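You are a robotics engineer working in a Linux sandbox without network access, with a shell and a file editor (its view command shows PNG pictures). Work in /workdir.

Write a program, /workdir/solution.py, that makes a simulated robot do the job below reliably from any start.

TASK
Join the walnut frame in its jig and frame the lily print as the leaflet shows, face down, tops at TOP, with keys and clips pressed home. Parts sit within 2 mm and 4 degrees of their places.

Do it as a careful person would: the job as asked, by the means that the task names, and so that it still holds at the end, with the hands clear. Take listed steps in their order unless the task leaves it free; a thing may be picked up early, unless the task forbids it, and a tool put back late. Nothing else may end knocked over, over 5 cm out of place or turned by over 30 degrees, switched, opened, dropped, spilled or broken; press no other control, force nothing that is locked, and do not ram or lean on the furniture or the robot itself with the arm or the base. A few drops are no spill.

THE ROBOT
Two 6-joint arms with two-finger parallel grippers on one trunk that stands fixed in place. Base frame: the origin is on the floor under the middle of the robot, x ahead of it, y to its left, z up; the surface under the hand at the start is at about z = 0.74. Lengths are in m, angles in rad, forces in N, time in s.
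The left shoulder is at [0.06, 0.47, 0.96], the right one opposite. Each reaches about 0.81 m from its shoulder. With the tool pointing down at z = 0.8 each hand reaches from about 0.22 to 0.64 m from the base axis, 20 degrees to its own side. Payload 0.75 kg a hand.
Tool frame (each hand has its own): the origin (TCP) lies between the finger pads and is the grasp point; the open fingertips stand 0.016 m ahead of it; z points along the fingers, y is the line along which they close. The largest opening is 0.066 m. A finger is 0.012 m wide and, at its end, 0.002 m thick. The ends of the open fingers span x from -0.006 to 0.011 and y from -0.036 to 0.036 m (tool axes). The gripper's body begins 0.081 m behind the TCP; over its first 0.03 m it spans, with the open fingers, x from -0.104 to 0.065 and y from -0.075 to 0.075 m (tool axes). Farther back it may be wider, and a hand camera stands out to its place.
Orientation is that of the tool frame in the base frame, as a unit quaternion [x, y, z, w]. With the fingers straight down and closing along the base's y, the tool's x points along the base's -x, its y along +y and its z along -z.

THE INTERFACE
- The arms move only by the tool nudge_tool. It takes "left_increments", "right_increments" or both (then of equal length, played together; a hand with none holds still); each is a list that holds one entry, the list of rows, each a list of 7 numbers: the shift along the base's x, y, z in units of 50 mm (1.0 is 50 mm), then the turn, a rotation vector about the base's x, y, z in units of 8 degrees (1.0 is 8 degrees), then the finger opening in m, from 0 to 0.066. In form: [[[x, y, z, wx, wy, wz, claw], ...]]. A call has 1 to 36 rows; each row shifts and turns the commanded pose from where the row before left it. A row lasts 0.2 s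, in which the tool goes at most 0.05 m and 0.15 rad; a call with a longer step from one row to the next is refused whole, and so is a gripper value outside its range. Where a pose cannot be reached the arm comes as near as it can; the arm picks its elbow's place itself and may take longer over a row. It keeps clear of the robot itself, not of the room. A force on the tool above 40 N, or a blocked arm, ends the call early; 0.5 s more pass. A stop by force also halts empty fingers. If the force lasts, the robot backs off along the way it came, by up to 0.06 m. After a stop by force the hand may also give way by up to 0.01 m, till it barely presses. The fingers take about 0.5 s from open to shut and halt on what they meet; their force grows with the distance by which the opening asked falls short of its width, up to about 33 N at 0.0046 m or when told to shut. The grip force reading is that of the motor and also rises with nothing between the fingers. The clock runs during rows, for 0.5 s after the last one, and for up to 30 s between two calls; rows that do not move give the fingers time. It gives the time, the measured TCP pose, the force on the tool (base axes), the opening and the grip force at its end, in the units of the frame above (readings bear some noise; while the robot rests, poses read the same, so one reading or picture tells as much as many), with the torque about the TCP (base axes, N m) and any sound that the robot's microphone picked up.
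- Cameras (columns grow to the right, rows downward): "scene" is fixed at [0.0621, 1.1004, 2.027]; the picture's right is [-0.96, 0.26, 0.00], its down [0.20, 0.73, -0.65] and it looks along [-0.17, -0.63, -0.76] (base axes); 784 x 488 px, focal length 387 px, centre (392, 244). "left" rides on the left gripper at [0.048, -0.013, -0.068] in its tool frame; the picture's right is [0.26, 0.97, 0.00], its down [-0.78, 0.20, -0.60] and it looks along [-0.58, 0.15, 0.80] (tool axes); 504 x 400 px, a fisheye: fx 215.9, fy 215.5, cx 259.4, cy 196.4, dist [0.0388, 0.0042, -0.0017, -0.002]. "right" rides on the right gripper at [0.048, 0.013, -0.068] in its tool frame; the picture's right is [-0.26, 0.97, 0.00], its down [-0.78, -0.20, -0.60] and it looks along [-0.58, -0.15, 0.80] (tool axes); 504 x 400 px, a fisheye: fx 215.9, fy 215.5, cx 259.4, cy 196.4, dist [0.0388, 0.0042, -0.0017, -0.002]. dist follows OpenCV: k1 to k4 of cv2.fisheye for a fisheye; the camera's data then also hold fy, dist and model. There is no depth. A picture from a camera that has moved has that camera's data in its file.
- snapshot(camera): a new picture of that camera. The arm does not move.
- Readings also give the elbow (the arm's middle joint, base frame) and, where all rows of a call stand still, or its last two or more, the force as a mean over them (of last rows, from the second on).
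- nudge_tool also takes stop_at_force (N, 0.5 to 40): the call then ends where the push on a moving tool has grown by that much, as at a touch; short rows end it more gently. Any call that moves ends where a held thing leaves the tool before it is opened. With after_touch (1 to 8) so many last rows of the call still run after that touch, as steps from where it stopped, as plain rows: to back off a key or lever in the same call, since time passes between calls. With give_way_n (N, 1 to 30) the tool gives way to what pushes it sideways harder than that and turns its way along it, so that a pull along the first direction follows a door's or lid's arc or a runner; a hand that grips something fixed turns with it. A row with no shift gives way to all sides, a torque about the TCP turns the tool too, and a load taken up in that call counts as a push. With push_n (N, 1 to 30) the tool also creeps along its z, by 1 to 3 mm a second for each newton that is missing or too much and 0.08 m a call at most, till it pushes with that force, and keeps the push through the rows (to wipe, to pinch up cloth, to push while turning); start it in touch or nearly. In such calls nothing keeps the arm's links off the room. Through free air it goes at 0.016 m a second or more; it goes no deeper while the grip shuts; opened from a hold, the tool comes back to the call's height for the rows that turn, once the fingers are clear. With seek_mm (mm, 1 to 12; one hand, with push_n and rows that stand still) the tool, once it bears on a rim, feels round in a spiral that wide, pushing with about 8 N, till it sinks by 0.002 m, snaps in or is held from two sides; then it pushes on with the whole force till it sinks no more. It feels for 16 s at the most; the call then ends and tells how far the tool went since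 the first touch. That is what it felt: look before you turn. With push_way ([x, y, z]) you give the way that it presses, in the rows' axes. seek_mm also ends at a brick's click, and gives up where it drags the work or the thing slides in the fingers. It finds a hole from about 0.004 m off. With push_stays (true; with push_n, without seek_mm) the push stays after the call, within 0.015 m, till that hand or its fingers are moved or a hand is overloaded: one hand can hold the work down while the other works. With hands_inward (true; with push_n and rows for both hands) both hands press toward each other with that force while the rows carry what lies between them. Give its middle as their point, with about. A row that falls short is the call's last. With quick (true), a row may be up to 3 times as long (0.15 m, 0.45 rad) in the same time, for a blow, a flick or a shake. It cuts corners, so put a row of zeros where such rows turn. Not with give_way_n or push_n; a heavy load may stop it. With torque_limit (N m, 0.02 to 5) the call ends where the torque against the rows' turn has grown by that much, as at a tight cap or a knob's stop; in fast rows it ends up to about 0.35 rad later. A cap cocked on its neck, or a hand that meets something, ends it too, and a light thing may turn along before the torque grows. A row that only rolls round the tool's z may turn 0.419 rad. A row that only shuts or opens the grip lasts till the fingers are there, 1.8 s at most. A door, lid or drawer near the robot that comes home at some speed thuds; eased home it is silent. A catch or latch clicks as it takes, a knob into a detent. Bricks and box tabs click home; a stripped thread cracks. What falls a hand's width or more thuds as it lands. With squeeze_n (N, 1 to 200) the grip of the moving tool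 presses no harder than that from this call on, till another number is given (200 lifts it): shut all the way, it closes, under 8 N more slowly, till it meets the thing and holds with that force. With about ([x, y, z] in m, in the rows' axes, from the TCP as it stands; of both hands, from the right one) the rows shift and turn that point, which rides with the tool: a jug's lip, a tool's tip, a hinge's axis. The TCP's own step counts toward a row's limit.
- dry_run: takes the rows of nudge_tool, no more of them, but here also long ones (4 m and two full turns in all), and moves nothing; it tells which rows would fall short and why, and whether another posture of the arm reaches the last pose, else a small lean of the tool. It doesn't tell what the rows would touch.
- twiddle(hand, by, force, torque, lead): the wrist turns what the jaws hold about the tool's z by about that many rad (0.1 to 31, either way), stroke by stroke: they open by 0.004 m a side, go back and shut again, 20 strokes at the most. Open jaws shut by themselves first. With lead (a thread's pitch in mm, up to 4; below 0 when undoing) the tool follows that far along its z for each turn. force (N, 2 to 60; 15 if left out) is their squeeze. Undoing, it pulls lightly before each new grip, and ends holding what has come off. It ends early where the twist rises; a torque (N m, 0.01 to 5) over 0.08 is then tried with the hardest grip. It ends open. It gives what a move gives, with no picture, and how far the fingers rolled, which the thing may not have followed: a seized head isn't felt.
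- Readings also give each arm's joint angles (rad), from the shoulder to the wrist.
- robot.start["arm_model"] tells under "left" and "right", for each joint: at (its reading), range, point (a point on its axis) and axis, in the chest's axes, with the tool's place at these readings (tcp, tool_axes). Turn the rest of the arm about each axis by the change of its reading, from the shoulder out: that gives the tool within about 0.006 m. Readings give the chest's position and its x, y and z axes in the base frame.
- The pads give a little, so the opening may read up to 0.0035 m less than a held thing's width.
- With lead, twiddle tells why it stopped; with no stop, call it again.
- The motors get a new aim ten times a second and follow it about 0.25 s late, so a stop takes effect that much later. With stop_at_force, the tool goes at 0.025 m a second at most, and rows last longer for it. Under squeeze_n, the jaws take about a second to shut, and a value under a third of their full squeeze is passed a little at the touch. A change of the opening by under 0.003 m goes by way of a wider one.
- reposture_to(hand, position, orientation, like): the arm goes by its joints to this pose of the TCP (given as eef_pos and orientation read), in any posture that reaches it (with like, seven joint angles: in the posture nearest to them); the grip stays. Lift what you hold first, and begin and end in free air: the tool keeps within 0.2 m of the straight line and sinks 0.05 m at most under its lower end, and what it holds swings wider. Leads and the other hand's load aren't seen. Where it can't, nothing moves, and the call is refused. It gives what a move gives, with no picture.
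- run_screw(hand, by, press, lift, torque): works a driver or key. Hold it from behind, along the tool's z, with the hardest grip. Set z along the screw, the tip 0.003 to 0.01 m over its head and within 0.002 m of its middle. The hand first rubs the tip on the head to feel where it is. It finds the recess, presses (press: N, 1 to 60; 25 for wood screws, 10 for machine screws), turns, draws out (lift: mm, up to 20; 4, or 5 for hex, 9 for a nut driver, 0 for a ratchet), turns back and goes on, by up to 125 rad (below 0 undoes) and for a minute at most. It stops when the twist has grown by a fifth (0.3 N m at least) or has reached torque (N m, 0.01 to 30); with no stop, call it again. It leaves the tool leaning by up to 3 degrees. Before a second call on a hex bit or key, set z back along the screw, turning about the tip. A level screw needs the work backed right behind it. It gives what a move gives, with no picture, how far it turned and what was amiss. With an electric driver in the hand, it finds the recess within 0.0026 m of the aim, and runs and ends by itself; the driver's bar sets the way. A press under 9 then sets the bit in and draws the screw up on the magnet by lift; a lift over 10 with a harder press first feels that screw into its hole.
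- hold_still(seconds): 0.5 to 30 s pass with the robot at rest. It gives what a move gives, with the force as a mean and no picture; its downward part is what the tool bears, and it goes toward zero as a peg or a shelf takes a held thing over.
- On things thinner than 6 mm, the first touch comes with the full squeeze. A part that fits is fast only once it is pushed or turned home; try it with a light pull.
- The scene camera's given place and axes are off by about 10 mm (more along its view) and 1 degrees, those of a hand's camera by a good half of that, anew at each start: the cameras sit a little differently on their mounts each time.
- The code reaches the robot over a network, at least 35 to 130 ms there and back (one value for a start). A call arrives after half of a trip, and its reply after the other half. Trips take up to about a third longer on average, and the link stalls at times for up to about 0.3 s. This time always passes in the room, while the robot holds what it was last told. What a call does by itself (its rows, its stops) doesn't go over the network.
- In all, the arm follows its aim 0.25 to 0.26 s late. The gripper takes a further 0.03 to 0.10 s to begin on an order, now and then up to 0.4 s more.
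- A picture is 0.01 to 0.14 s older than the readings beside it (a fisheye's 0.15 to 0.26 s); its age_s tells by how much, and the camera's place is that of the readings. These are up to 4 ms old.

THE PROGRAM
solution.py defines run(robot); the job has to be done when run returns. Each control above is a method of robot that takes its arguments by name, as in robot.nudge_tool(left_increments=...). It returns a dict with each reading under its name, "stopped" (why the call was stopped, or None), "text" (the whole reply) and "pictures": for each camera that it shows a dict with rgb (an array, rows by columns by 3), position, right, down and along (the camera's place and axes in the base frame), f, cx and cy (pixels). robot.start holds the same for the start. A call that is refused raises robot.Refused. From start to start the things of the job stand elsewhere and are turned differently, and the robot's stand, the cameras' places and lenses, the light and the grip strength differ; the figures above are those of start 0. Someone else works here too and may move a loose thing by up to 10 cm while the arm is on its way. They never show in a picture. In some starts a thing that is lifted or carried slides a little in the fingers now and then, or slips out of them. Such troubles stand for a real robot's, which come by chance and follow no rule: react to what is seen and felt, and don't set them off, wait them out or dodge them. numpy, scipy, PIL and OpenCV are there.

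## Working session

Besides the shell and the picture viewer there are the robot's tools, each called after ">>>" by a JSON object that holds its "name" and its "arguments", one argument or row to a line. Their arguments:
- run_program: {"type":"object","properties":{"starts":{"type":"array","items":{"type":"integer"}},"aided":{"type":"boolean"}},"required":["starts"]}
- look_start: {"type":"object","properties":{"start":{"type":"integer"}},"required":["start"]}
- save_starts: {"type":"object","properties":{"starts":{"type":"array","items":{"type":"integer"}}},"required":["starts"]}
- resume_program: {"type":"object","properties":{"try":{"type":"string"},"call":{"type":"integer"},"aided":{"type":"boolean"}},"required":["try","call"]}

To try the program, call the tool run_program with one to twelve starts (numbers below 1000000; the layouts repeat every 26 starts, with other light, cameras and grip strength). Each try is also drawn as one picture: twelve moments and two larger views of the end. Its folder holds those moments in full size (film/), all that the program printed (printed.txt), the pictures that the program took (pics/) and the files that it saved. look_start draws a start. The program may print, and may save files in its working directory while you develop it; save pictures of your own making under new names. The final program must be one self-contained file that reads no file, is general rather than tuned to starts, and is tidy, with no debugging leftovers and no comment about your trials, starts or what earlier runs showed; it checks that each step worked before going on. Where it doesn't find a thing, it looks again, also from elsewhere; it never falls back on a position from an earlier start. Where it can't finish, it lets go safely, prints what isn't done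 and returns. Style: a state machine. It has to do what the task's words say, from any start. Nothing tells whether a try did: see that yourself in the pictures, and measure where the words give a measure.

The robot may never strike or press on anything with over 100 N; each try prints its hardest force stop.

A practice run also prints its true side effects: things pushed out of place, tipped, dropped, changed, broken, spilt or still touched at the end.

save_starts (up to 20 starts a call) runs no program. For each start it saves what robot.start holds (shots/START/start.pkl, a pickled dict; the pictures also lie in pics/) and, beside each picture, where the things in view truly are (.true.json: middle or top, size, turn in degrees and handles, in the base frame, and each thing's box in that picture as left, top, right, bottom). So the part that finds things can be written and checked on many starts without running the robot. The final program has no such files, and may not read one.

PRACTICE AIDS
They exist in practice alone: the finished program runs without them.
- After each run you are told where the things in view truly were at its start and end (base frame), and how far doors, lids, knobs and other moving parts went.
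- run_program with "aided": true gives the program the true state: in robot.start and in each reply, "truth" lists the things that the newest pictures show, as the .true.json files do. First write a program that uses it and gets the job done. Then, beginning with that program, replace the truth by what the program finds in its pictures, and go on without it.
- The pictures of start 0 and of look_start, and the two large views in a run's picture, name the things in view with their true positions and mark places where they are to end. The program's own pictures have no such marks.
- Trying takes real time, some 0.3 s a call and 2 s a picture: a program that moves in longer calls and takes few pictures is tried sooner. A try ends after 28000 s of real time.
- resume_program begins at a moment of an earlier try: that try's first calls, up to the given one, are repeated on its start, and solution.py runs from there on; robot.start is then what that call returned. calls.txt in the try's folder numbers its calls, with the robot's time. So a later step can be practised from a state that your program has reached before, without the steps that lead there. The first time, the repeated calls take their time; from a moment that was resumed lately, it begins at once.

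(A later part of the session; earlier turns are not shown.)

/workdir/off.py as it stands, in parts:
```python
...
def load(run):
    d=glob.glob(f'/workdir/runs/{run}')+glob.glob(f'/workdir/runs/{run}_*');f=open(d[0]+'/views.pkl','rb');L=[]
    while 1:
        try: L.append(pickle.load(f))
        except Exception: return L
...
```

```bash
cd /workdir && for s in 19 17 22; do echo == $s; tail -45 runs/033_start$s/res.txt | grep push | cut -c1-120; done
```

```text
== 19
push 782 [0.7 0.4 7.6|0.2 -0.4 0.1] 0.0 [8.8 5.9 7.6]
797 r line push_jig_back [ 0. -0.  3.  1. -4. -1.] [-0.2 -0.2 -0.3]
push 798 [-127.1 -0.9 -0.7|-0.1 0.1 0.4] 0.0 [-6.4 -8.7  5.4]
push 799 [-127.1 0.0 -0.8|-0.5 0.7 0.5] 0.4 [-11.2 -11.8   7.3]
push 800 [-127.0 -0.1 -0.8|-0.5 0.7 0.4] 4.2 [-13.4 -10.6   8.5]
push 801 [-126.2 0.4 -1.0|-0.5 0.6 0.4] 7.9 [-12.3  -3.6   9.6]
push 802 [-116.0 -1.8 0.1|0.1 0.2 0.7] 11.4 [-15.3  -7.3   0.3]
push 803 [-115.7 -1.3 0.3|-0.5 0.8 0.9] 10.3 [-22.9 -15.6  13.3]
push 804 [-115.6 -1.4 0.3|-0.5 1.0 0.9] 14.0 [-27.2 -16.8  14.3]
push 805 [-115.4 -1.5 0.3|-0.6 1.0 0.9] 17.7 [-29.2 -13.1  12.7]
806 r line push_jig_back [ 1. -2. -0.  0. -1.  2.] [0.  0.5 0.8]
811 r line push_jig_back [ 0.  3.  2.  0. -1. -7.] [-0.8 -0.8 -1.5]
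push 812 [-116.6 -0.2 -0.8|-0.3 0.2 0.2] 0.0 [-6.1 -8.6  4.5]
push 813 [-116.4 0.4 -0.9|-0.8 0.8 0.5] 0.0 [ -9.5 -10.5  10.1]
push 814 [-116.2 0.3 -0.8|-0.8 0.8 0.4] 3.7 [-6.4  0.7 -2.4]
push 815 [-116.1 0.2 -0.9|-0.8 0.8 0.4] 7.4 [-12.3  -1.1  -1.8]
push 816 [-116.0 0.1 -1.0|-0.7 0.8 0.4] 11.1 [-14.7  -1.4  -2.6]
push 817 [-115.7 0.2 -0.9|-0.6 0.9 0.4] 14.9 [-20.1  -3.1   1.2]
push 818 [-115.6 0.1 -0.9|-0.4 1.1 0.2] 18.5 [-21.8  -2.7   1.6]
819 r line push_jig_back [ 1. -0. -1. -2. -2.  1.] [0.5 0.6 0.2]
824 r line push_jig_back [-2. -2.  4.  3.  2. -7.] [-0.4 -1.4  0.1]
push 825 [-116.1 -0.8 0.4|-0.1 0.0 0.1] 0.0 [-6.5 -8.6  3.9]
push 826 [-116.0 -0.5 0.2|-0.6 0.7 0.2] 0.6 [-11.5 -11.2   7.5]
push 827 [-115.8 -0.6 0.1|-0.6 0.7 0.3] 4.4 [-16.4 -12.8   9.2]
push 828 [-115.7 -0.7 -0.0|-0.6 0.8 0.3] 8.1 [-21.6 -15.2  10.5]
push 829 [-115.5 -0.7 -0.0|-0.8 1.0 0.3] 11.8 [-19.8  -8.5  14.8]
push 830 [-115.5 -1.2 -0.0|-0.8 1.1 0.3] 15.5 [-21.4  -6.   13.2]
push 831 [-115.3 -1.2 -0.0|-0.7 1.1 0.4] 19.3 [-23.7  -3.9  13.8]
832 r line push_jig_back [ 1. -2.  0. -3.  1.  2.] [-0.  -0.   0.8]
== 17
944 r line push_jig_back [ 1. -4.  9.  2. -3. -1.] [-1.8 -1.5 -0.3]
push 945 [-115.7 0.1 -1.8|-0.1 0.0 0.2] 0.0 [ -7.8 -11.7   4.5]
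push 946 [-115.5 0.9 -1.9|-0.3 0.5 0.3] 0.5 [-11.1 -11.9   3.6]
push 947 [-114.7 1.9 -0.6|-0.3 0.5 0.1] 3.5 [-10.6  -7.5   1.1]
push 948 [-113.6 2.4 -0.4|-0.0 0.5 -0.1] 6.2 [-9.4 -1.4 -0.8]
push 949 [-113.5 2.5 -0.5|-0.1 0.5 -0.0] 8.9 [-17.  -12.1   6. ]
push 950 [-113.4 2.6 -0.6|-0.1 0.6 -0.1] 11.9 [-16.4  -4.9   6.5]
push 951 [-112.7 3.8 -0.7|0.3 0.5 -0.4] 14.9 [-13.7   5.1  -1.5]
push 952 [-112.7 3.7 -0.7|0.4 0.7 -0.4] 17.7 [-26.2  -9.2   1.5]
953 r line push_jig_back [ 2. -0.  3.  1. -3.  5.] [-1.2  0.2 -0.7]
958 r line push_jig_back [-0. -1. -0. -0.  3.  1.] [ 0.  -0.3  0.6]
push 959 [-113.6 0.5 -0.4|-0.3 0.2 -0.0] 0.0 [ -7.1 -10.6   2.5]
push 960 [-113.2 2.0 -0.6|-0.6 0.6 0.4] 0.0 [-10.8 -12.4   4.5]
push 961 [-113.3 2.8 -0.7|-0.3 0.5 0.4] 2.9 [ 2.4 13.  -8.2]
push 962 [-113.2 2.8 -0.7|-0.2 0.5 0.4] 6.0 [-9.9  0.6 -7.8]
push 963 [-113.1 2.9 -0.5|-0.2 0.5 0.4] 9.1 [-6.4  8.4 -6.4]
push 964 [-104.4 -0.7 0.1|0.1 0.3 0.7] 12.1 [-4.6  5.7 -5.6]
push 965 [-94.0 -1.4 2.6|0.4 -0.1 0.2] 11.9 [-18.3  -9.8   9.2]
push 966 [-85.0 1.1 3.4|0.3 0.1 -0.4] 10.9 [-17.7 -10.1   7.9]
push 967 [-79.1 2.7 4.3|0.2 0.2 -0.6] 10.6 [-18.6 -10.   10.1]
push 968 [-74.9 4.1 5.0|0.6 0.3 -0.8] 11.4 [-18.2  -6.9  10.8]
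push 969 [-69.5 3.4 5.5|0.7 0.4 -0.8] 12.8 [-16.6  -5.5   5.8]
push 970 [-62.7 3.7 6.1|0.7 0.5 -0.8] 13.8 [-20.3  -7.9  10.2]
push 971 [-55.1 4.8 7.0|1.1 -0.0 -1.1] 14.3 [-23.3  -9.5  20.2]
push 972 [-48.2 4.8 7.0|1.0 -0.1 -1.1] 14.4 [-22.   -8.7  12.5]
push 973 [-40.7 5.0 7.6|0.9 0.0 -1.1] 14.8 [-21.   -7.2  13.8]
push 974 [-33.0 4.2 7.8|0.8 0.1 -1.1] 15.0 [-22.5  -8.6  13.7]
push 975 [-8.9 -6.2 6.7|0.9 -0.7 -0.6] 15.1 [-16.9  -7.3   6.1]
push 976 [0.5 -1.4 7.1|0.4 0.0 -1.2] 9.1 [-22.3 -14.7  12.8]
977 r line push_jig_back [-1.  0. -2.  0. -0.  2.] [0.6 0.3 0.4]
== 22
push 913 [0.1 0.1 5.3|0.0 -0.1 -0.0] 0.0 [4.7 6.1 4.3]
928 r line push_jig_back [ 0.  0.  0. -2.  3. -1.] [-0.1 -0.8 -0.3]
push 929 [-111.3 -0.1 -0.2|-0.1 0.2 0.1] 0.0 [ -7.6 -10.9   3.4]
push 930 [-111.5 1.7 -0.9|-0.4 0.6 0.3] 1.1 [-12.6 -14.    4.7]
push 931 [-111.1 2.1 -0.6|-0.3 0.6 0.2] 3.9 [-6.4  2.6 -4.7]
push 932 [-108.8 3.4 -0.1|0.3 0.3 -0.0] 6.4 [-7.7  2.7 -3.5]
push 933 [-103.8 2.2 0.4|0.1 0.5 0.2] 8.3 [-16.3 -10.    5.9]
push 934 [-98.3 0.7 0.3|0.1 0.2 0.2] 9.3 [-16.1 -10.1   4.6]
push 935 [-90.2 -0.7 0.3|0.1 0.3 0.2] 10.1 [-15.1  -8.9   3.5]
push 936 [-81.6 -0.6 0.5|0.2 0.3 0.2] 10.1 [-14.4 -11.6   3.1]
push 937 [-73.9 -0.8 -0.1|0.2 0.5 0.2] 9.9 [-15.7 -11.1   6.2]
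push 938 [-65.3 -0.9 0.2|0.1 0.2 0.0] 10.0 [-15.5 -11.1   2.8]
push 939 [-57.3 -1.1 -0.1|0.0 0.3 -0.1] 9.8 [-13.4 -10.9   2.9]
push 940 [-49.2 -0.9 0.3|0.0 0.3 -0.2] 9.8 [-19.3 -12.7   7.4]
push 941 [-41.0 -0.8 0.3|0.0 0.2 -0.1] 9.8 [-18.9 -13.1   5.9]
push 942 [-33.1 -1.0 0.7|0.1 0.3 -0.1] 9.7 [-19.1 -12.7   8.9]
push 943 [-25.7 -1.0 0.6|0.1 0.4 -0.1] 9.7 [-18.8 -10.6   2.7]
push 944 [-17.5 -1.4 0.9|0.2 0.3 0.0] 10.0 [-19.3 -12.2   4. ]
push 945 [-9.3 -0.4 0.4|0.2 0.4 -0.1] 9.9 [-20.6 -12.9   6.2]
push 946 [-0.7 -1.4 1.5|0.3 0.4 -0.5] 9.8 [-18.5 -12.9   4.4]
947 r line push_jig_back [-2. -0.  1.  2. -3. -0.] [ 0.6  0.  -0.1]
```

View /workdir/runs/033_start19/film.png

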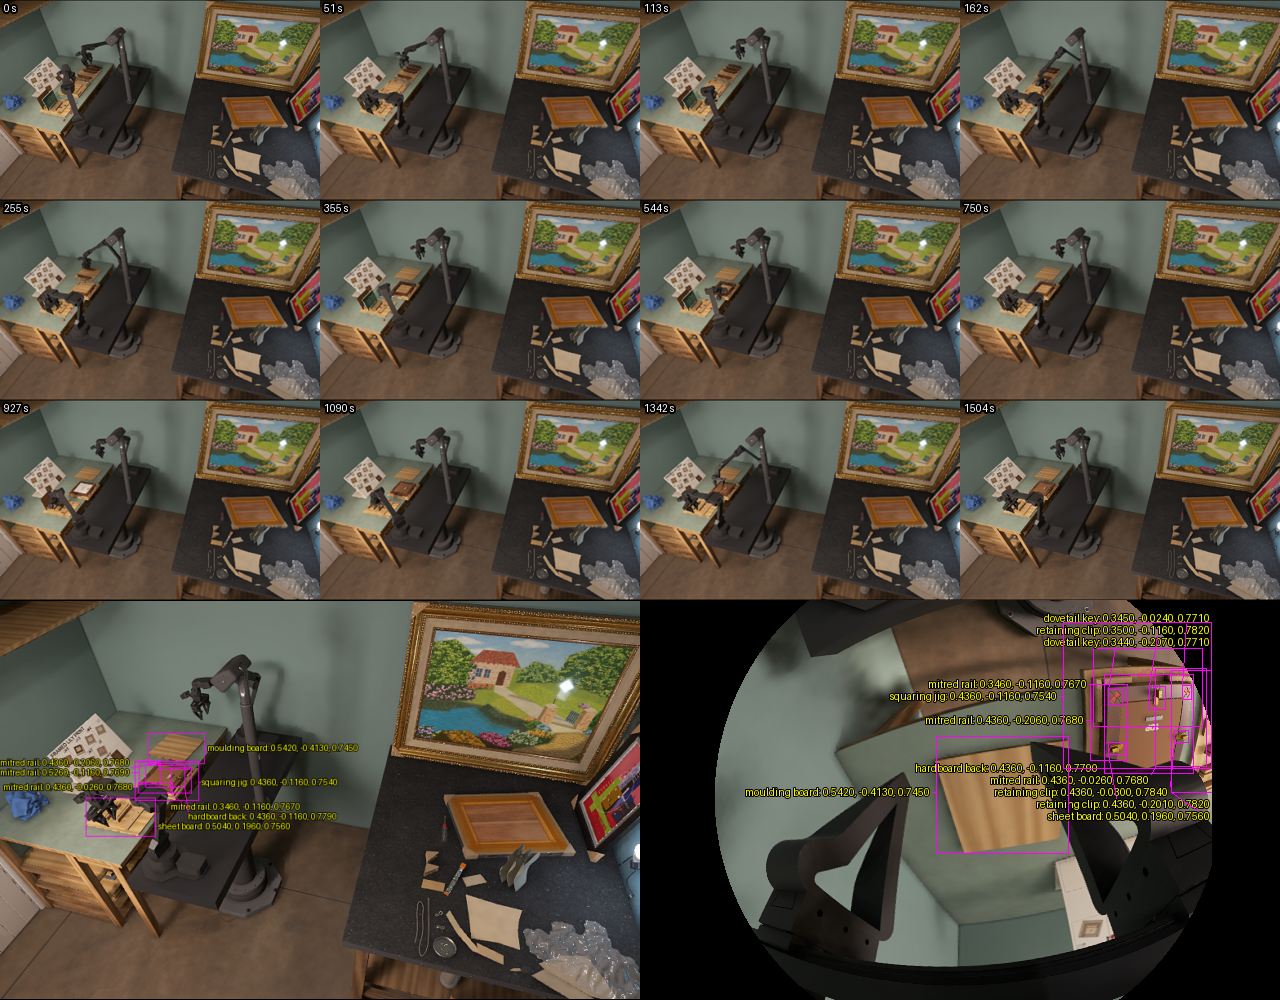

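```bash
cd /workdir && cat > t71.py <<'E'
from off import *
for s in (5,7,8,14,17,19,22,4,9,25):
    L=load('033_start%d'%s);last=None;out=[]
    c=pickle.load(open('runs/033_start%d/ck_0.pkl'%s,'rb'))
    for i,e in enumerate(L):
        t=e['truth'] or [];t=t.get('things',t) if isinstance(t,dict) else t
        for x in t:
            if 'jig' in x['name']:
                v=np.r_[np.array(x['centre'])*1e3,x['yaw']]
                if last is None or np.abs(v-last).max()>1.5 or abs(v[2]-last[2])>.4: out.append('%d:%.0f,%.0f,%.1f,%.0f'%(e['t'],*v));last=v
    print(s,'home',(c['home'][:2,3]*1e3).round(),'edge',round(c['edge']*1e3),'d',round((c['home'][0,3]-c['edge'])*1e3),' '.join(out))
E
python3 t71.py
```

```text
5 home [555. -63.] edge 333 d 222 4:550,-66,755.0,-90 181:451,-68,755.0,-92 1693:550,-75,755.0,-93
7 home [549. -64.] edge 327 d 222 4:550,-66,755.0,-90 188:441,-66,755.0,-92 211:443,-66,755.0,-92 459:444,-64,755.0,-92 1988:565,-72,755.0,-92
8 home [548. -72.] edge 326 d 222 4:550,-66,755.0,-90 204:434,-68,755.0,-92 251:436,-67,755.0,-93 300:436,-69,755.0,-92 1689:552,-74,755.0,-92
14 home [551. -64.] edge 329 d 222 4:550,-66,755.0,-90 186:450,-67,755.0,-93 1737:552,-73,755.0,-93
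17 home [555. -63.] edge 333 d 222 4:550,-66,755.0,-90 175:437,-66,755.0,-91 321:436,-69,755.0,-91 406:437,-67,755.0,-91 1693:439,-67,755.0,-92 1722:549,-72,755.0,-93
19 home [ 548. -117.] edge 302 d 246 4:550,-116,755.0,-90 172:425,-116,754.0,-91 236:425,-118,754.0,-90 321:425,-116,754.0,-90 1463:436,-116,754.0,-90
22 home [546. -20.] edge 324 d 222 4:550,-16,755.0,-90 173:442,-40,755.0,-91 1691:552,-41,755.0,-91
4 home [504.  -6.] edge 282 d 222 4:500,-16,755.0,-90 194:416,-49,755.0,-90 1583:500,-53,755.0,-91
9 home [496. -70.] edge 274 d 222 4:500,-66,755.0,-90 180:423,-66,755.0,-92 366:425,-65,755.0,-92 1391:499,-67,755.0,-93
25 home [497. -19.] edge 275 d 222 4:500,-16,755.0,-90 172:415,-11,755.0,-92 197:418,-10,755.0,-92 1814:499,-12,755.0,-93
```

```bash
cd /workdir && awk '/CHECKPOINT 7/{p=1} /CHECKPOINT 8/{p=0} p' runs/033_start22/log.txt | cut -c1-200; for s in 4 5 7 8 9 10 14 15 17 19 22 25; do echo -n "$s: "; awk '/CHECKPOINT 4/{p=1} /CHECKPOINT 8/{p=0} p' runs/033_start$s/log.txt | grep -E "touch|heard" | sed -E 's/.*touch /t/; s/.*heard.*snap.*/SNAP/; s/.*heard.*click.*/CLICK/' | cut -c1-60 | tr '\n' ' '; echo; done
```

```text
 704 c397 v91 CHECKPOINT 7 397
 721 c404 v94   f98 small KEY 0.76 330 [-0.3 -0.5 -3.8|-0.5 -0.6 51.0]
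 721 c404 v94     (353.9 219.7 746.5 y51.0 t0.7) 0.92
 721 c404 v94 PLAN KEY (353.9 219.7 746.5 y51.0 t0.7) left cost 8.04 w 18/34 lean 17>18 seat (436.7 -11.1 771.1 y-165.6 t0.0) 4.0s
 729 c407 v95   f99 <lambda> KEY 0.6 85 [-1.4 0.1 0.3|-0.3 -0.0 0.9]
 736 c411 v95   grip 17.2
 744 c415 v96   f100 track_load KEY 0.86 0 [0.2 -0.5 -0.2|1.2 0.3 -0.0]
 766 c425 v99   f101 small KEY 0.78 314 [0.2 -0.4 -1.5|0.4 1.4 -165.9]
 766 c425 v99     (437.1 -12.0 770.5 y-165.9 t1.0) 0.84
 766 c425 v99 PLAN KEY (437.1 -12.0 770.5 y-165.9 t1.0) right cost 5.37 w 18/34 lean 37>36 seat 5 0.3s
 771 c428 v100   f102 <lambda> KEY 0.69 115 [-0.2 1.2 -0.2|0.4 0.1 -1.6]
 776 c431 v100   grip 16.8
 782 c435 v101   f103 track_load KEY 0.9 0 [0.5 -0.1 0.2|0.3 -0.4 0.0]
 782 c435 v101   f104 track_jig FRAME 0.68 194 [2.1 1.7 0.1|-0.0 -0.0 -0.1]
 782 c435 v101   f105 track_socket None 0.55 64 [0.3 0.4 -0.0|-0.0 0.0 -0.0]
 793 c443 v101   settle 7 [-0.7 -1.2 -2.6]
 796 c446 v101   feel True 3 [-0.5 -0.0 1.9|-0.2 -0.0 0.1]
 808 c457 v102   f106 track_jig FRAME 0.71 187 [0.4 0.3 0.2|0.0 -0.0 0.1]
 823 c469 v102   touch 0.21
4: SNAP t0.98 SNAP t0.94 SNAP t0.35 SNAP t0.56 
5: SNAP t0.6 SNAP t1.34 SNAP t1.06 SNAP t1.21 
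7: SNAP t0.84 SNAP t0.55 SNAP t0.67 SNAP t0.03 
8: SNAP t1.63 SNAP t-0.42 SNAP t0.73 SNAP t0.51 
9: SNAP t0.61 SNAP t0.16 SNAP t0.47 SNAP t0.75 
10: SNAP t0.97 SNAP t1.13 SNAP t0.77 SNAP t1.07 
14: SNAP t1.13 SNAP t0.35 SNAP t0.98 SNAP t0.77 
15: SNAP t0.94 SNAP t0.77 SNAP t1.35 SNAP t1.42 
17: SNAP t1.45 SNAP t-0.74 SNAP t0.65 SNAP t1.19 
19: SNAP t-2.02 SNAP t-1.41 SNAP t0.64 SNAP t0.75 
22: SNAP t0.86 SNAP t1.02 SNAP t0.33 t0.21 
25: SNAP t0.51 SNAP t0.99 SNAP t0.97 SNAP t0.72 
```

```bash
cd /workdir && awk '/CHECKPOINT 12/{p=1} p' runs/033_start7/log.txt | grep -v "track_jig\|track_socket" | cut -c1-170
```

```text
1229 c681 v135 CHECKPOINT 12 681
1243 c687 v138   f135 small CLIP 0.6 444 [5.2 12.2 -2.7|-86.1 55.1 -46.2]
1243 c687 v138     (476.0 313.2 755.9 y-64.3 t98.2) 0.76
1243 c687 v138 NOPLAN CLIP (476.0 313.2 755.9 y-64.3 t98.2)
1243 c687 v138 CHECKPOINT n1 687
1243 c687 v138 SETBACK there is no way to take hold of a part ['fetch', 'pick', 'run']
1262 c695 v141   f136 small CLIP 0.64 422 [5.8 2.1 -1.6|24.5 -3.8 -172.6]
1262 c695 v141     (434.1 418.2 747.6 y-173.9 t16.3) 0.61
1262 c695 v141 PLAN CLIP (434.1 418.2 747.6 y-173.9 t16.3) left cost 1.71 w 7/23 lean 9>24 seat 11 0.2s
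1266 c698 v142   f137 <lambda> CLIP 0.67 141 [-0.0 0.0 0.4|-0.0 0.3 -0.1]
1272 c702 v142   grip 6.7
1282 c706 v143   f138 track_load CLIP 0.86 0 [0.3 0.2 0.1|-0.0 0.8 0.1]
1282 c706 v143 SETBACK a part has slid too far in the fingers ['hover', 'plug', 'place']
1290 c712 v144   f141 track_load CLIP 0.81 0 [-0.4 -0.1 0.0|1.7 2.9 -0.1]
1315 c722 v147   f142 small CLIP 0.66 432 [-5.9 3.6 0.4|4.6 18.4 -29.7]
1315 c722 v147     (437.2 -24.3 786.9 y-30.0 t18.7) 0.89
1315 c722 v147 PLAN CLIP (437.2 -24.3 786.9 y-30.0 t18.7) right cost 1.84 w 7/23 lean 1>18 seat 11 0.2s
1322 c725 v148   f143 <lambda> CLIP 0.66 141 [-0.8 0.2 -0.9|0.1 0.2 -1.7]
1330 c731 v148   grip 7.1
1336 c735 v149   f144 track_load CLIP 0.88 0 [-0.2 0.2 0.2|-0.0 -1.8 0.1]
1343 c739 v149   feel True 3 [-0.1 -0.3 2.3|-0.2 0.1 -0.0]
1344 c740 v149 TEXT None heard: snap
1363 c749 v152   f148 small CLIP 0.69 429 [-8.5 -0.4 -1.9|-1.7 0.0 -1.3]
1363 c749 v152     (348.7 -61.5 780.3 y-1.3 t1.7) 0.79
1366 c750 v152 CHECKPOINT 13 750
1382 c757 v155   f149 small CLIP 0.58 430 [-7.1 -1.1 1.4|-0.9 0.6 0.4]
1382 c757 v155     (429.6 171.3 758.9 y0.4 t1.1) 0.61
1382 c757 v155 PLAN CLIP (429.6 171.3 758.9 y0.4 t1.1) left cost 4.12 w 7/13 lean 7>23 seat (451.8 -30.4 787.1 y163.8 t17.0) 4.8s
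1392 c760 v156   f150 <lambda> CLIP 0.55 141 [-1.2 -0.3 0.0|0.8 -0.3 2.6]
1392 c760 v156   f151 <lambda> CLIP 0.55 141 [-1.2 -0.3 0.0|0.8 -0.3 2.6]
1397 c763 v156   grip 6.9
1407 c767 v157   f152 track_load CLIP 0.77 0 [-0.1 0.1 -0.3|-0.9 -3.2 0.0]
1435 c780 v160   f153 small CLIP 0.68 435 [8.4 -2.9 -0.7|-23.8 6.2 161.7]
1435 c780 v160     (452.0 -30.8 786.6 y163.7 t17.1) 0.73
1435 c780 v160 PLAN CLIP (452.0 -30.8 786.6 y163.7 t17.1) right cost 1.11 w 7/23 lean 17>0 seat 14 0.5s
1442 c783 v161   f154 <lambda> CLIP 0.58 143 [-0.5 -0.4 -0.3|-0.2 -0.2 -1.4]
1447 c786 v161   grip 6.7
1453 c790 v162   f155 track_load CLIP 0.8 0 [-0.0 -0.5 -0.1|-17.0 0.4 0.0]
1466 c798 v162   feel True 4 [0.0 0.1 2.2|-0.0 0.0 0.1]
1486 c811 v165   f159 small CLIP 0.64 433 [0.2 -7.6 -1.5|2.4 1.7 86.1]
1486 c811 v165     (440.7 -156.3 780.7 y86.1 t2.6) 0.66
1497 c817 v165 TEXT None heard: snap
1497 c817 v165   touch 0.86
1500 c819 v165 CHECKPOINT 14 819
1517 c826 v168   f160 small CLIP 0.63 446 [-7.0 7.9 1.2|-86.8 55.2 -46.3]
1517 c826 v168     (474.5 314.3 756.6 y-64.2 t98.9) 0.75
1517 c826 v168 NOPLAN CLIP (474.5 314.3 756.6 y-64.2 t98.9)
1517 c826 v168 CHECKPOINT n2 826
1517 c826 v168 SETBACK there is no way to take hold of a part ['fetch', 'pick', 'run']
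1528 c834 v171 FOUND CLIP [[482, 310, 755]]
1538 c840 v174   f161 small CLIP 0.66 439 [-7.0 5.1 0.6|-86.5 54.5 -48.0]
1538 c840 v174     (474.9 315.0 755.9 y-64.8 t98.0) 0.79
1538 c840 v174 NOPLAN CLIP (474.9 315.0 755.9 y-64.8 t98.0)
1538 c840 v174 CHECKPOINT n3 840
1551 c847 v174   touch 2.57
1557 c851 v174 SETBACK there is no way to take hold of a part ['fetch', 'pick', 'run']
1572 c859 v177   f162 small CLIP 0.55 420 [-6.1 5.0 1.0|47.3 -17.0 -50.1]
1572 c859 v177     (467.2 301.1 756.7 y-51.1 t48.6) 0.79
1572 c859 v177 PLAN CLIP (467.2 301.1 756.7 y-51.1 t48.6) left cost 7.95 w 13/29 lean 5>52 seat (441.9 -36.3 787.1 y89.0 t17.0) 3.5s
1583 c862 v178   f163 <lambda> CLIP 0.46 158 [-1.7 0.6 -0.6|0.3 -0.2 -0.1]
1583 c862 v178   f164 <lambda> CLIP 0.47 158 [-1.7 0.6 -0.6|0.3 -0.2 -0.1]
1588 c865 v178   grip 12.9
1597 c869 v179   f165 track_load CLIP 0.79 0 [1.0 -0.8 -3.5|0.3 15.8 -4.8]
1597 c869 v179 SETBACK a part has slid too far in the fingers ['hover', 'set_down', 'place']
1607 c874 v180   f166 track_load CLIP 0.68 0 [0.1 -0.2 -0.0|0.1 0.2 -0.2]
1632 c884 v183   f167 small CLIP 0.73 454 [1.5 7.9 0.7|71.1 -84.5 -73.7]
1632 c884 v183     (443.3 -19.0 785.9 y-101.4 t99.3) 0.73
1632 c884 v183 PLAN CLIP (443.3 -19.0 785.9 y-101.4 t99.3) right cost 7.66 w 13/19 lean 41>60 seat (449.2 -100.0 787.1 y164.0 t17.0) 4.9s
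1644 c887 v184   f168 <lambda> CLIP 0.7 107 [0.9 -0.7 0.1|0.4 0.2 0.2]
1649 c890 v184   grip 13.3
1658 c894 v185   f169 track_load CLIP 0.65 0 [-0.0 0.1 0.1|-0.0 -0.0 0.0]
1679 c903 v188   f170 small CLIP 0.72 459 [7.1 -10.0 -1.9|-33.6 -119.7 103.2]
1679 c903 v188     (447.8 -107.5 785.6 y149.9 t98.8) 0.72
1679 c903 v188 PLAN CLIP (447.8 -107.5 785.6 y149.9 t98.8) right cost 10.67 w 13/23 lean 57>45 seat (447.1 -91.6 787.1 y-136.0 t17.0) 1.6s
1686 c906 v189   f171 <lambda> CLIP 0.64 99 [1.1 1.1 0.7|0.2 0.2 -0.3]
1692 c910 v189   grip 13.1
1702 c914 v190   f172 track_load CLIP 0.73 0 [0.0 0.0 0.0|-11.8 -11.5 -5.0]
1722 c923 v193   f173 small CLIP 0.65 452 [14.2 -1.1 -1.1|-38.3 115.1 -96.2]
1722 c923 v193     (454.8 -97.8 786.0 y-142.1 t99.8) 0.61
1722 c923 v193 PLAN CLIP (454.8 -97.8 786.0 y-142.1 t99.8) right cost 7.69 w 13/19 lean 42>60 seat (441.6 -54.0 787.1 y-91.0 t17.0) 2.7s
1731 c926 v194   f174 <lambda> CLIP 0.76 119 [-1.2 0.3 -0.4|0.1 0.0 0.0]
1738 c931 v194   grip 12.7
1747 c935 v195   f175 track_load CLIP 0.78 0 [-2.1 1.0 -3.3|0.3 16.5 5.0]
1747 c935 v195 SETBACK a part has slid too far in the fingers ['hover', 'set_down', 'place']
1756 c940 v196   f176 track_load CLIP 0.78 0 [0.0 0.0 0.0|-0.3 -17.2 -0.1]
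1772 c949 v199   f177 small CLIP 0.58 465 [-4.8 -7.1 -2.3|-84.3 -69.8 67.4]
1772 c949 v199     (436.1 -67.6 782.9 y85.7 t100.2) 0.63
1772 c949 v199 PLAN CLIP (436.1 -67.6 782.9 y85.7 t100.2) right cost 5.85 w 2/6 lean 10>14 seat (443.3 -71.1 786.0 y89.0 t100.0) 2.5s
1782 c952 v200   f178 <lambda> CLIP 0.73 41 [0.1 -1.2 0.1|0.0 0.1 0.5]
1794 c961 v200   settle 6 [0.4 0.7 1.6]
1795 c962 v200   grip 1.4
1799 c965 v201 SETBACK a part is not in the fingers as it should be ['track_load', '_tl2', 'hover']
1799 c965 v201   f179 track_load CLIP 0.0 0 [0.0 0.0 0.0|0.0 0.0 0.0]
1818 c975 v204   f180 small CLIP 0.61 456 [2.2 -7.8 -1.1|-77.4 -76.7 68.5]
1818 c975 v204     (443.7 -69.7 784.3 y92.1 t99.5) 0.66
1818 c975 v204 PLAN CLIP (443.7 -69.7 784.3 y92.1 t99.5) right cost 7.38 w 13/19 lean 42>60 seat (404.3 -53.7 787.1 y-76.0 t17.0) 4.5s
1829 c978 v205   f181 <lambda> CLIP 0.67 83 [1.8 -0.9 1.5|0.4 0.0 -0.4]
1836 c983 v205   grip 13.0
1846 c987 v206   f182 track_load CLIP 0.71 0 [-2.3 0.5 -3.2|-4.0 15.9 5.0]
1846 c987 v206 SETBACK a part has slid too far in the fingers ['hover', 'set_down', 'place']
1855 c992 v207   f183 track_load CLIP 0.74 0 [0.0 0.0 0.0|0.0 0.0 -0.0]
1873 c1002 v210   f184 small CLIP 0.66 464 [-3.8 -7.6 -1.3|-84.5 -64.7 58.4]
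1873 c1002 v210     (437.1 -70.0 785.3 y77.5 t99.7) 0.61
1873 c1002 v210 PLAN CLIP (437.1 -70.0 785.3 y77.5 t99.7) right cost 7.49 w 13/19 lean 42>60 seat (441.6 -54.0 787.1 y-91.0 t17.0) 4.4s
1884 c1005 v211   f185 <lambda> CLIP 0.64 86 [0.7 -1.1 0.6|0.2 0.1 -0.0]
1890 c1009 v211   grip 12.9
1899 c1013 v212   f186 track_load CLIP 0.66 0 [0.0 0.0 0.0|-0.3 -16.4 -5.1]
1923 c1024 v215   f187 small CLIP 0.68 450 [13.2 9.1 -1.5|-66.8 86.3 -72.8]
1923 c1024 v215     (454.7 -52.7 786.0 y-103.2 t98.5) 0.74
1923 c1024 v215 PLAN CLIP (454.7 -52.7 786.0 y-103.2 t98.5) right cost 4.62 w 31/37 lean 2>1 seat (440.5 -106.3 786.0 y74.0 t100.0) 2.9s
1933 c1027 v216   f188 <lambda> CLIP 0.66 155 [-0.3 -0.3 0.1|-0.1 0.3 0.0]
1938 c1030 v216   grip 30.2
1947 c1034 v217   f189 track_load CLIP 0.76 0 [0.2 -0.1 0.3|-0.1 -0.4 -0.1]
1956 c1039 v217 SKIP CLIP
1992 c1067 v219 END 14
```

```bash
cd /workdir && sed -n 150,215p src/b_shape.py && cat src/e_plan.py
```

```text
    """Plate with its tongue toward +x, grip block and pin, about the pin's root."""
    quarter, ring = np.linspace(0, 90, 4), np.arange(0, 360, 45)
    half = arc(-3.5, 2.3, 3.4, quarter + 90) + arc(20, 1.2, 3.8, quarter)
    return [prism(half + [(x, -y) for x, y in half], 0, 2.1), block(-5.7, 7.4, -3.7, 3.7, 2.1, 11.1),
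            prism(arc(0, 0, 2.5, ring), -4.6, 0) + [(x, y, -7) for x, y in arc(0, 0, 1.3, ring)]]


SLOTS = (2, 65, 129.5)


def board_solids():
    """The sheet board with its clip holder and the ribs of its three slots."""
    ribs = [block(slot + side - 4, slot + side + 4, -60, 60, 11, 33, 0.5) for slot in SLOTS for side in (-6, 6)]
    return [block(-155, 155, -110, 110, 0, 11, 0.5), block(-88.3, -45.4, -95, 95, 11, 19.5, 0.5)] + ribs


def sheet(thickness):
    """A sheet lying face down, its top toward -x."""
    return Shape([block(-79.5, 79.5, -79.5, 79.5, -thickness / 2, thickness / 2)], 3, tint="new")


def finger_solids(side):
    """One finger of the shut gripper, in the tool frame."""
    blade = block(-1.3, 8.5, -0.2, 1.8, 16.3, 16.45) + [(-29, 7, -60), (-29, 20, -60), (23.5, 7, -60),
                                                       (20.5, 29, -45), (23.5, 29, -60)]
    root = [(-29, 7, -55), (23, 6, -38), (23, 27, -38), (33, 6, -48), (33, 32, -48), (33, 6, -66), (33, 33, -66),
            (-29, 6, -90), (-29, 33, -90)]
    return [np.array(solid) * (1, side, 1) for solid in (blade, root)]


JIG = Shape(jig_solids(), 6, floor=1)
HOLE = np.array(arc(0, 0, 2.65, range(0, 360, 15)))
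BOW_TIE = np.array([(0, -3.1), (9.2, -6.2), (9.2, 6.2), (0, 3.1), (-9.2, 6.2), (-9.2, -6.2)])
RAIL = Shape(rail_solids(), 2, floor=1, tint="walnut").with_rims([HOLE - (0, 3.5)], 24)
FRAME = Shape(frame_solids(), 4, floor=17, tint="walnut").with_rims(
    fourfold([HOLE + (94, 0), BOW_TIE @ turn(Z, 45)[:2, :2] + 91.5]), 40)
KEY = Shape(key_solids(), 1.2, tint="red")
KEY_STUBS = [Shape([prism(BOW_TIE[BOW_TIE[:, 0] * side >= 0], 8, 8 + proud) for side in (1, -1)], 4, tint="red")
             for proud in (0.5, 3, 6, 9, 12)]
CLIP = Shape(clip_solids(), 1.2, tint="brass")
SOCKETS = {KEY: Shape([[(x, y, 8) for x, y in BOW_TIE if x * side >= 0] + [(0, 0, 7)] for side in (1, -1)],
                      1, floor=7.999, tint="dark"),
           CLIP: Shape([[(x, y, 0) for x, y in HOLE] + [(0, 0, -1)]], 0.6, floor=-0.001, tint="dark")}
BOARD = Shape(board_solids(), 6, floor=1)
TRAY = Shape([block(-130, 130, -120, 120, 0, 11, 0.5)], 6, floor=1)
SHEETS = PANE, PRINT, BACK = sheet(2), sheet(3), sheet(3.5)
FINGERS = {side: Shape(finger_solids(side), 4) for side in (1, -1)}
PALM = Shape([block(-22, 22, -77, 77, -120, -80), block(-106, -22, -27, 27, -145, -96),
              block(22, 67, -32, 32, -105, -68), block(-35, 35, -35, 35, -235, -120)], 10)
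TIP = np.array([3.6, 0, 16.45]) * MM
WIDE_OPEN = 0.066
TABLE = 0.74


class Body:
    """A thing on the bench, or in a hand if its pose is given in the tool frame."""

    def __init__(self, shape, at):
        self.shape, self.pose = shape, at

    def __iter__(self):
        return iter((self.shape, self.pose))

    @property
    def middle(self):
        return apply(self.pose, self.shape.middle)


# ---------------------------------------------------------------- planning

DOWN = np.diag([-1.0, 1.0, -1.0])


def separation(a, A, b, B, limit):
    """About how far two shapes at poses A and B are apart, up to a limit."""
    if norm(apply(A, a.middle) - apply(B, b.middle)) > a.radius + b.radius + limit:
        return limit
    T = inv(B) @ A
    corners = apply(T, a.vertices)
    if (corners.min(axis=0) > b.high + limit).any() or (corners.max(axis=0) < b.low - limit).any():
        return limit
    return min(b.distance(apply(T, a.skin), limit), a.distance(apply(inv(T), b.skin), limit))


def hand_at(T, opening, load):
    """The bodies that make up a hand with its load."""
    fingers = [Body(FINGERS[side], T @ pose(Y * side * opening / 2)) for side in (1, -1)]
    return fingers + [Body(PALM, T)] + ([Body(load.shape, T @ load.pose)] if load else [])


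def clearance(T, opening, obstacles, load=None, limit=0.02):
    """The room that a hand at pose T, with its load, has to the bench and the obstacles."""
    room = limit
    for shape, at in hand_at(T, opening, load):
        margin = 6 * MM * (shape is PALM)
        room = min(room, apply(at, shape.vertices)[:, 2].min() - TABLE - margin)
        for other in obstacles:
            if room < 0:
                return room
            room = min(room, separation(shape, at, *other, room + margin) - margin)
    return room


def forearm_room(arm, joints, obstacles):
    """The room that an arm has to the obstacles between its elbow and its wrist, up to 5 mm."""
    forearm = np.linspace(*arm.model.frames(joints)[1][2:4], 12)
    return min(other.shape.distance(apply(inv(other.pose), forearm), 0.05) for other in obstacles) - 0.045


def viewpoint(arm, target, distance, lean, swing=0, roll=0):
    """The tool pose that shows the target just beside the fingertips.

    The tool leans away from the shoulder, is swung about the target and rolled about itself (degrees)."""
    out = target - arm.model.shoulder
    R = turn(Z, np.degrees(np.arctan2(out[1], out[0])) + swing) @ turn(Y, -lean) @ DOWN @ turn(Z, roll)
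    return pose(target - R @ (arm.mount[:3, 3] + distance * unit((-0.2, 0, 1))), R)


def raised(arm, T, height):
    """Joint angles for the pose lifted to a height, drawn toward the shoulder as far as need be."""
    inward = unit((arm.model.shoulder - T[:3, 3]) * (1, 1, 0))
    for share, back in product((1, 0.6), (0, 0.03, 0.06, 0.1, 0.15)):
        q = arm.joints_for(shifted(T, Z * share * max(height - T[2, 3], 0) + back * inward))
        if q is not None:
            return q
    return arm.joints


def routes(arm, goal):
    """Lists of joint angles to pass through on the way to the goal, the simplest first."""
    start = arm.tool
    top = max(start[2, 3], goal[2, 3])
    yield []
    for lift in (0, 0.04, 0.09, 0.15, 0.22):
        yield [raised(arm, T, top + lift) for T in (start, goal)]
    chance = np.random.default_rng(0)
    for number in range(80):
        height = chance.uniform(top, max(top, TABLE + 0.4))
        ends = [raised(arm, shifted(T, -T[:3, 2] * chance.uniform(0, 0.1) - T[:3, 3] * chance.uniform(0, (0.1, 0.2, 0))), height)
                for T in (start, goal)]
        if number % 2:
            ends = [q + chance.normal((0, -0.2, 0, 0, 0, 0), (0.1, 0.1, 0.1, 0.05, 0.05, 0))
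                    for q in (arm.joints, arm.joints_for(goal))]
        middle = np.mean(ends, axis=0) + chance.normal((0, -0.3, 0.3, 0, 0, 0), (0.2, 0.15, 0.15, 0.2, 0.15, 0))
        if all(arm.joints_for(arm.tool_at(q)) is not None for q in (middle, *ends)):
            yield [ends[0], middle, ends[1]]


def route(arm, goal, obstacles, load=None):
    """A dense, rounded path of joint angles to the goal that keeps clear of the obstacles."""
    end, start = arm.joints_for(goal), arm.tool
    if end is None or forearm_room(arm, end, obstacles) < -0.01:
        return None
    tightest = min(forearm_room(arm, q, obstacles) for q in (arm.joints, end)) - 5 * MM
    opening = max(arm.opening, arm.width)
    ends = [(T, clearance(T, opening, obstacles, load)) for T in (start, goal)]

    def free(q):
        T = arm.tool_at(q)
        needed = min([0.016] + [room + 0.25 * gap(T, at)[0] for at, room in ends]) - 2 * MM
        return (clearance(T, opening, obstacles, load, max(needed, 0) + MM) >= needed
                and forearm_room(arm, q, obstacles) > tightest)

    for stops in routes(arm, goal):
        stops = [arm.joints, *stops, end]
        path = np.vstack([np.linspace(a, b, int(norm((b - a) * (0.55, 0.55, 0.3, 0.25, 0.25, 0.1)) / 0.008) + 2)
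                          for a, b in zip(stops, stops[1:])])
        for _ in range(8):
            path[1:-1] = (path[:-2] + path[1:-1] + path[2:]) / 3
        if all(free(q) for first in (4, 0, 2, 6) for q in path[first:-1:8]):
            return path
    return None


Grasp = namedtuple("Grasp", "tool width cost")                         # the tool's pose in the part's frame
Move = namedtuple("Move", "cost arm grasp approach opening target")    # approach: that pose before the fingers shut


def pinches(closing, width, tilts, tip, straight=-Z, cost=0):
    """Grasps that close along one of a part's axes; tip gives the fingertips' place (mm) for the tool's axes."""
    turns = [turn(closing, tilt) @ tool_axes(straight, sign * closing) for sign in (1, -1) for tilt in tilts]
    return [Grasp(pose(np.multiply(tip(R), MM) - R @ TIP, R), width * MM, cost) for R in turns]


def tip_above(height, x=0.0, y=0.0):
    """Puts the fingertips' lowest corner at a height."""
    return lambda R: (x, y, height + 4.85 * abs(R[2, 0]))


FITTING_GRASPS = {
    **{shape: pinches(Z, 2 * shape.high[2] / MM, range(-50, 51, 10), lambda R: (-62, 0, 0), X) for shape in SHEETS},
    RAIL: (pinches(Y, 34, range(-42, 43, 6), tip_above(7.8))
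           + pinches(Y, 27, range(-24, 25, 6), tip_above(17, 0, -3.5), cost=4)),
    KEY: pinches(X, 18, range(-42, 43, 6), tip_above(-0.5)) + pinches(X, 18, range(-18, 19, 6), tip_above(3.7), cost=1),
    CLIP: (pinches(Y, 7.4, range(-42, 43, 6), tip_above(4.6, 0.8))
           + pinches(X, 13.1, range(-42, 43, 6), tip_above(3.8, 0.8), cost=0.8)),
}
TURNING_GRASPS = {
    RAIL: (pinches(Z, 24, range(-24, 25, 6), lambda R: (0, 2 + 4.85 * abs(R[1, 0]), 12), straight=-Y)
           + pinches(Z, 24, range(-24, 25, 6), lambda R: (0, -7 - 4.85 * abs(R[1, 0]), 12), straight=Y)),
    KEY: (pinches(X, 18, range(0, 360, 9), lambda R: -R[:, 2])
          + pinches(Y, 12, range(-18, 19, 6), tip_above(-5), cost=2)
          + pinches(Z, 16, range(0, 360, 9), lambda R: R[:, 2], straight=X)),
    CLIP: (pinches(X, 13.1, (-58, -54, -50, 50, 54, 58), lambda R: (0.8, -R[1, 2], 7))
           + pinches(X, 30.7, range(90, 271, 9), lambda R: (8.45, 0, 1) + 3 * R[:, 2])
           + pinches(Z, 2.1, (70, 80, 90, 100, -70, -80, -90, -100), lambda R: (16, 0, 1) + R[:, 2], straight=-X, cost=2)),
}
RIB_GRASPS = [grasp for y in (0, -20, 20, -40, 40)
              for grasp in pinches(X, 20, range(-30, 31, 10), tip_above(18, SLOTS[0], y), cost=abs(y) / 80)]


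def backed(T, distance):
    return shifted(T, -distance * T[:3, 2])


def effort(arm, T):
    """How awkward it is to work at a pose: infinite out of reach."""
    strain = arm.strain(T) if T[2, 2] < -0.45 else np.inf
    return strain + strain ** 4 / 4 + (angle(T[:3, 2], -Z) / 40) ** 2


def best_opening(T, width, plays, obstacles):
    """The most room that the fingers can have as they come at a part and shut, and the opening that gives it."""
    room, opening = -1, 0
    for play in plays:
        if room < play:
            here = min(clearance(backed(T, back), width + 2 * play, obstacles, limit=play) for back in (0, 0.015))
            room, opening = max((room, opening), (round(here, 4), width + 2 * play))
    return min(room, clearance(T, width, obstacles, limit=8 * MM)) if room > 0 else room, opening


def pickups(arms, part, grasps, obstacles):
    """The ways to take hold of a part, as moves that lack a target.

    Where reach or room is short the fingers meet the part askew, and it aligns itself as they shut."""
    sheet, leaning = part.shape in SHEETS, part.shape is RAIL and 8 < angle(part.pose[:3, 2], Z) < 60
    skews = (0, 4, -4, 8, -8, 11, -11, 14, -14) if sheet else (0, 8, -8, 14, -14) if leaning else (0,)
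    for arm, grasp in product(arms, grasps):
        approaches = [(turned_about(grasp.tool, apply(grasp.tool, TIP), turn(grasp.tool[:3, 0], skew)), grasp.cost + (skew / 6) ** 2)
                      for skew in skews]
        for cost, approach in sorted(((effort(arm, part.pose @ at) + extra, at) for at, extra in approaches
                                      if part.pose[2, :3] @ at[:3, 2] < -0.45
                                      and arm.strain(shifted(part.pose @ at, 0.04 * Z)) < 1.7), key=lambda pair: pair[0]):
            T = part.pose @ approach
            if (cost < np.inf and forearm_room(arm, arm.joints_for(T), obstacles) > 0
                    and arm.straight([backed(T, 0.035), T, shifted(T, 0.04 * Z)])):
                room, opening = best_opening(T, grasp.width, np.array([16, 12] if sheet else [8, 5, 3, 2]) * MM, obstacles)
                if room > 0.3 * MM:
                    yield Move(cost + 2 * MM / room, arm, grasp, approach, opening, None)
                    break


def moves(pickups, targets, obstacles):
    """The ways to bring a part to one of the targets, the easiest first."""
    options = [move._replace(cost=move.cost + target.cost + 1.5 * effort(move.arm, target.pose @ move.grasp.tool), target=target)
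               for move in pickups for target in targets]
    for move in sorted((move for move in options if move.cost < np.inf), key=lambda move: move.cost):
        T = move.target.pose @ move.grasp.tool
        if (clearance(T, move.grasp.width + 6 * MM, obstacles, limit=MM) > 0.3 * MM
                and move.arm.straight([shifted(T, 0.05 * Z), T, backed(T, 0.03)])
                and forearm_room(move.arm, move.arm.joints_for(T), obstacles) > 0):
            yield move
```

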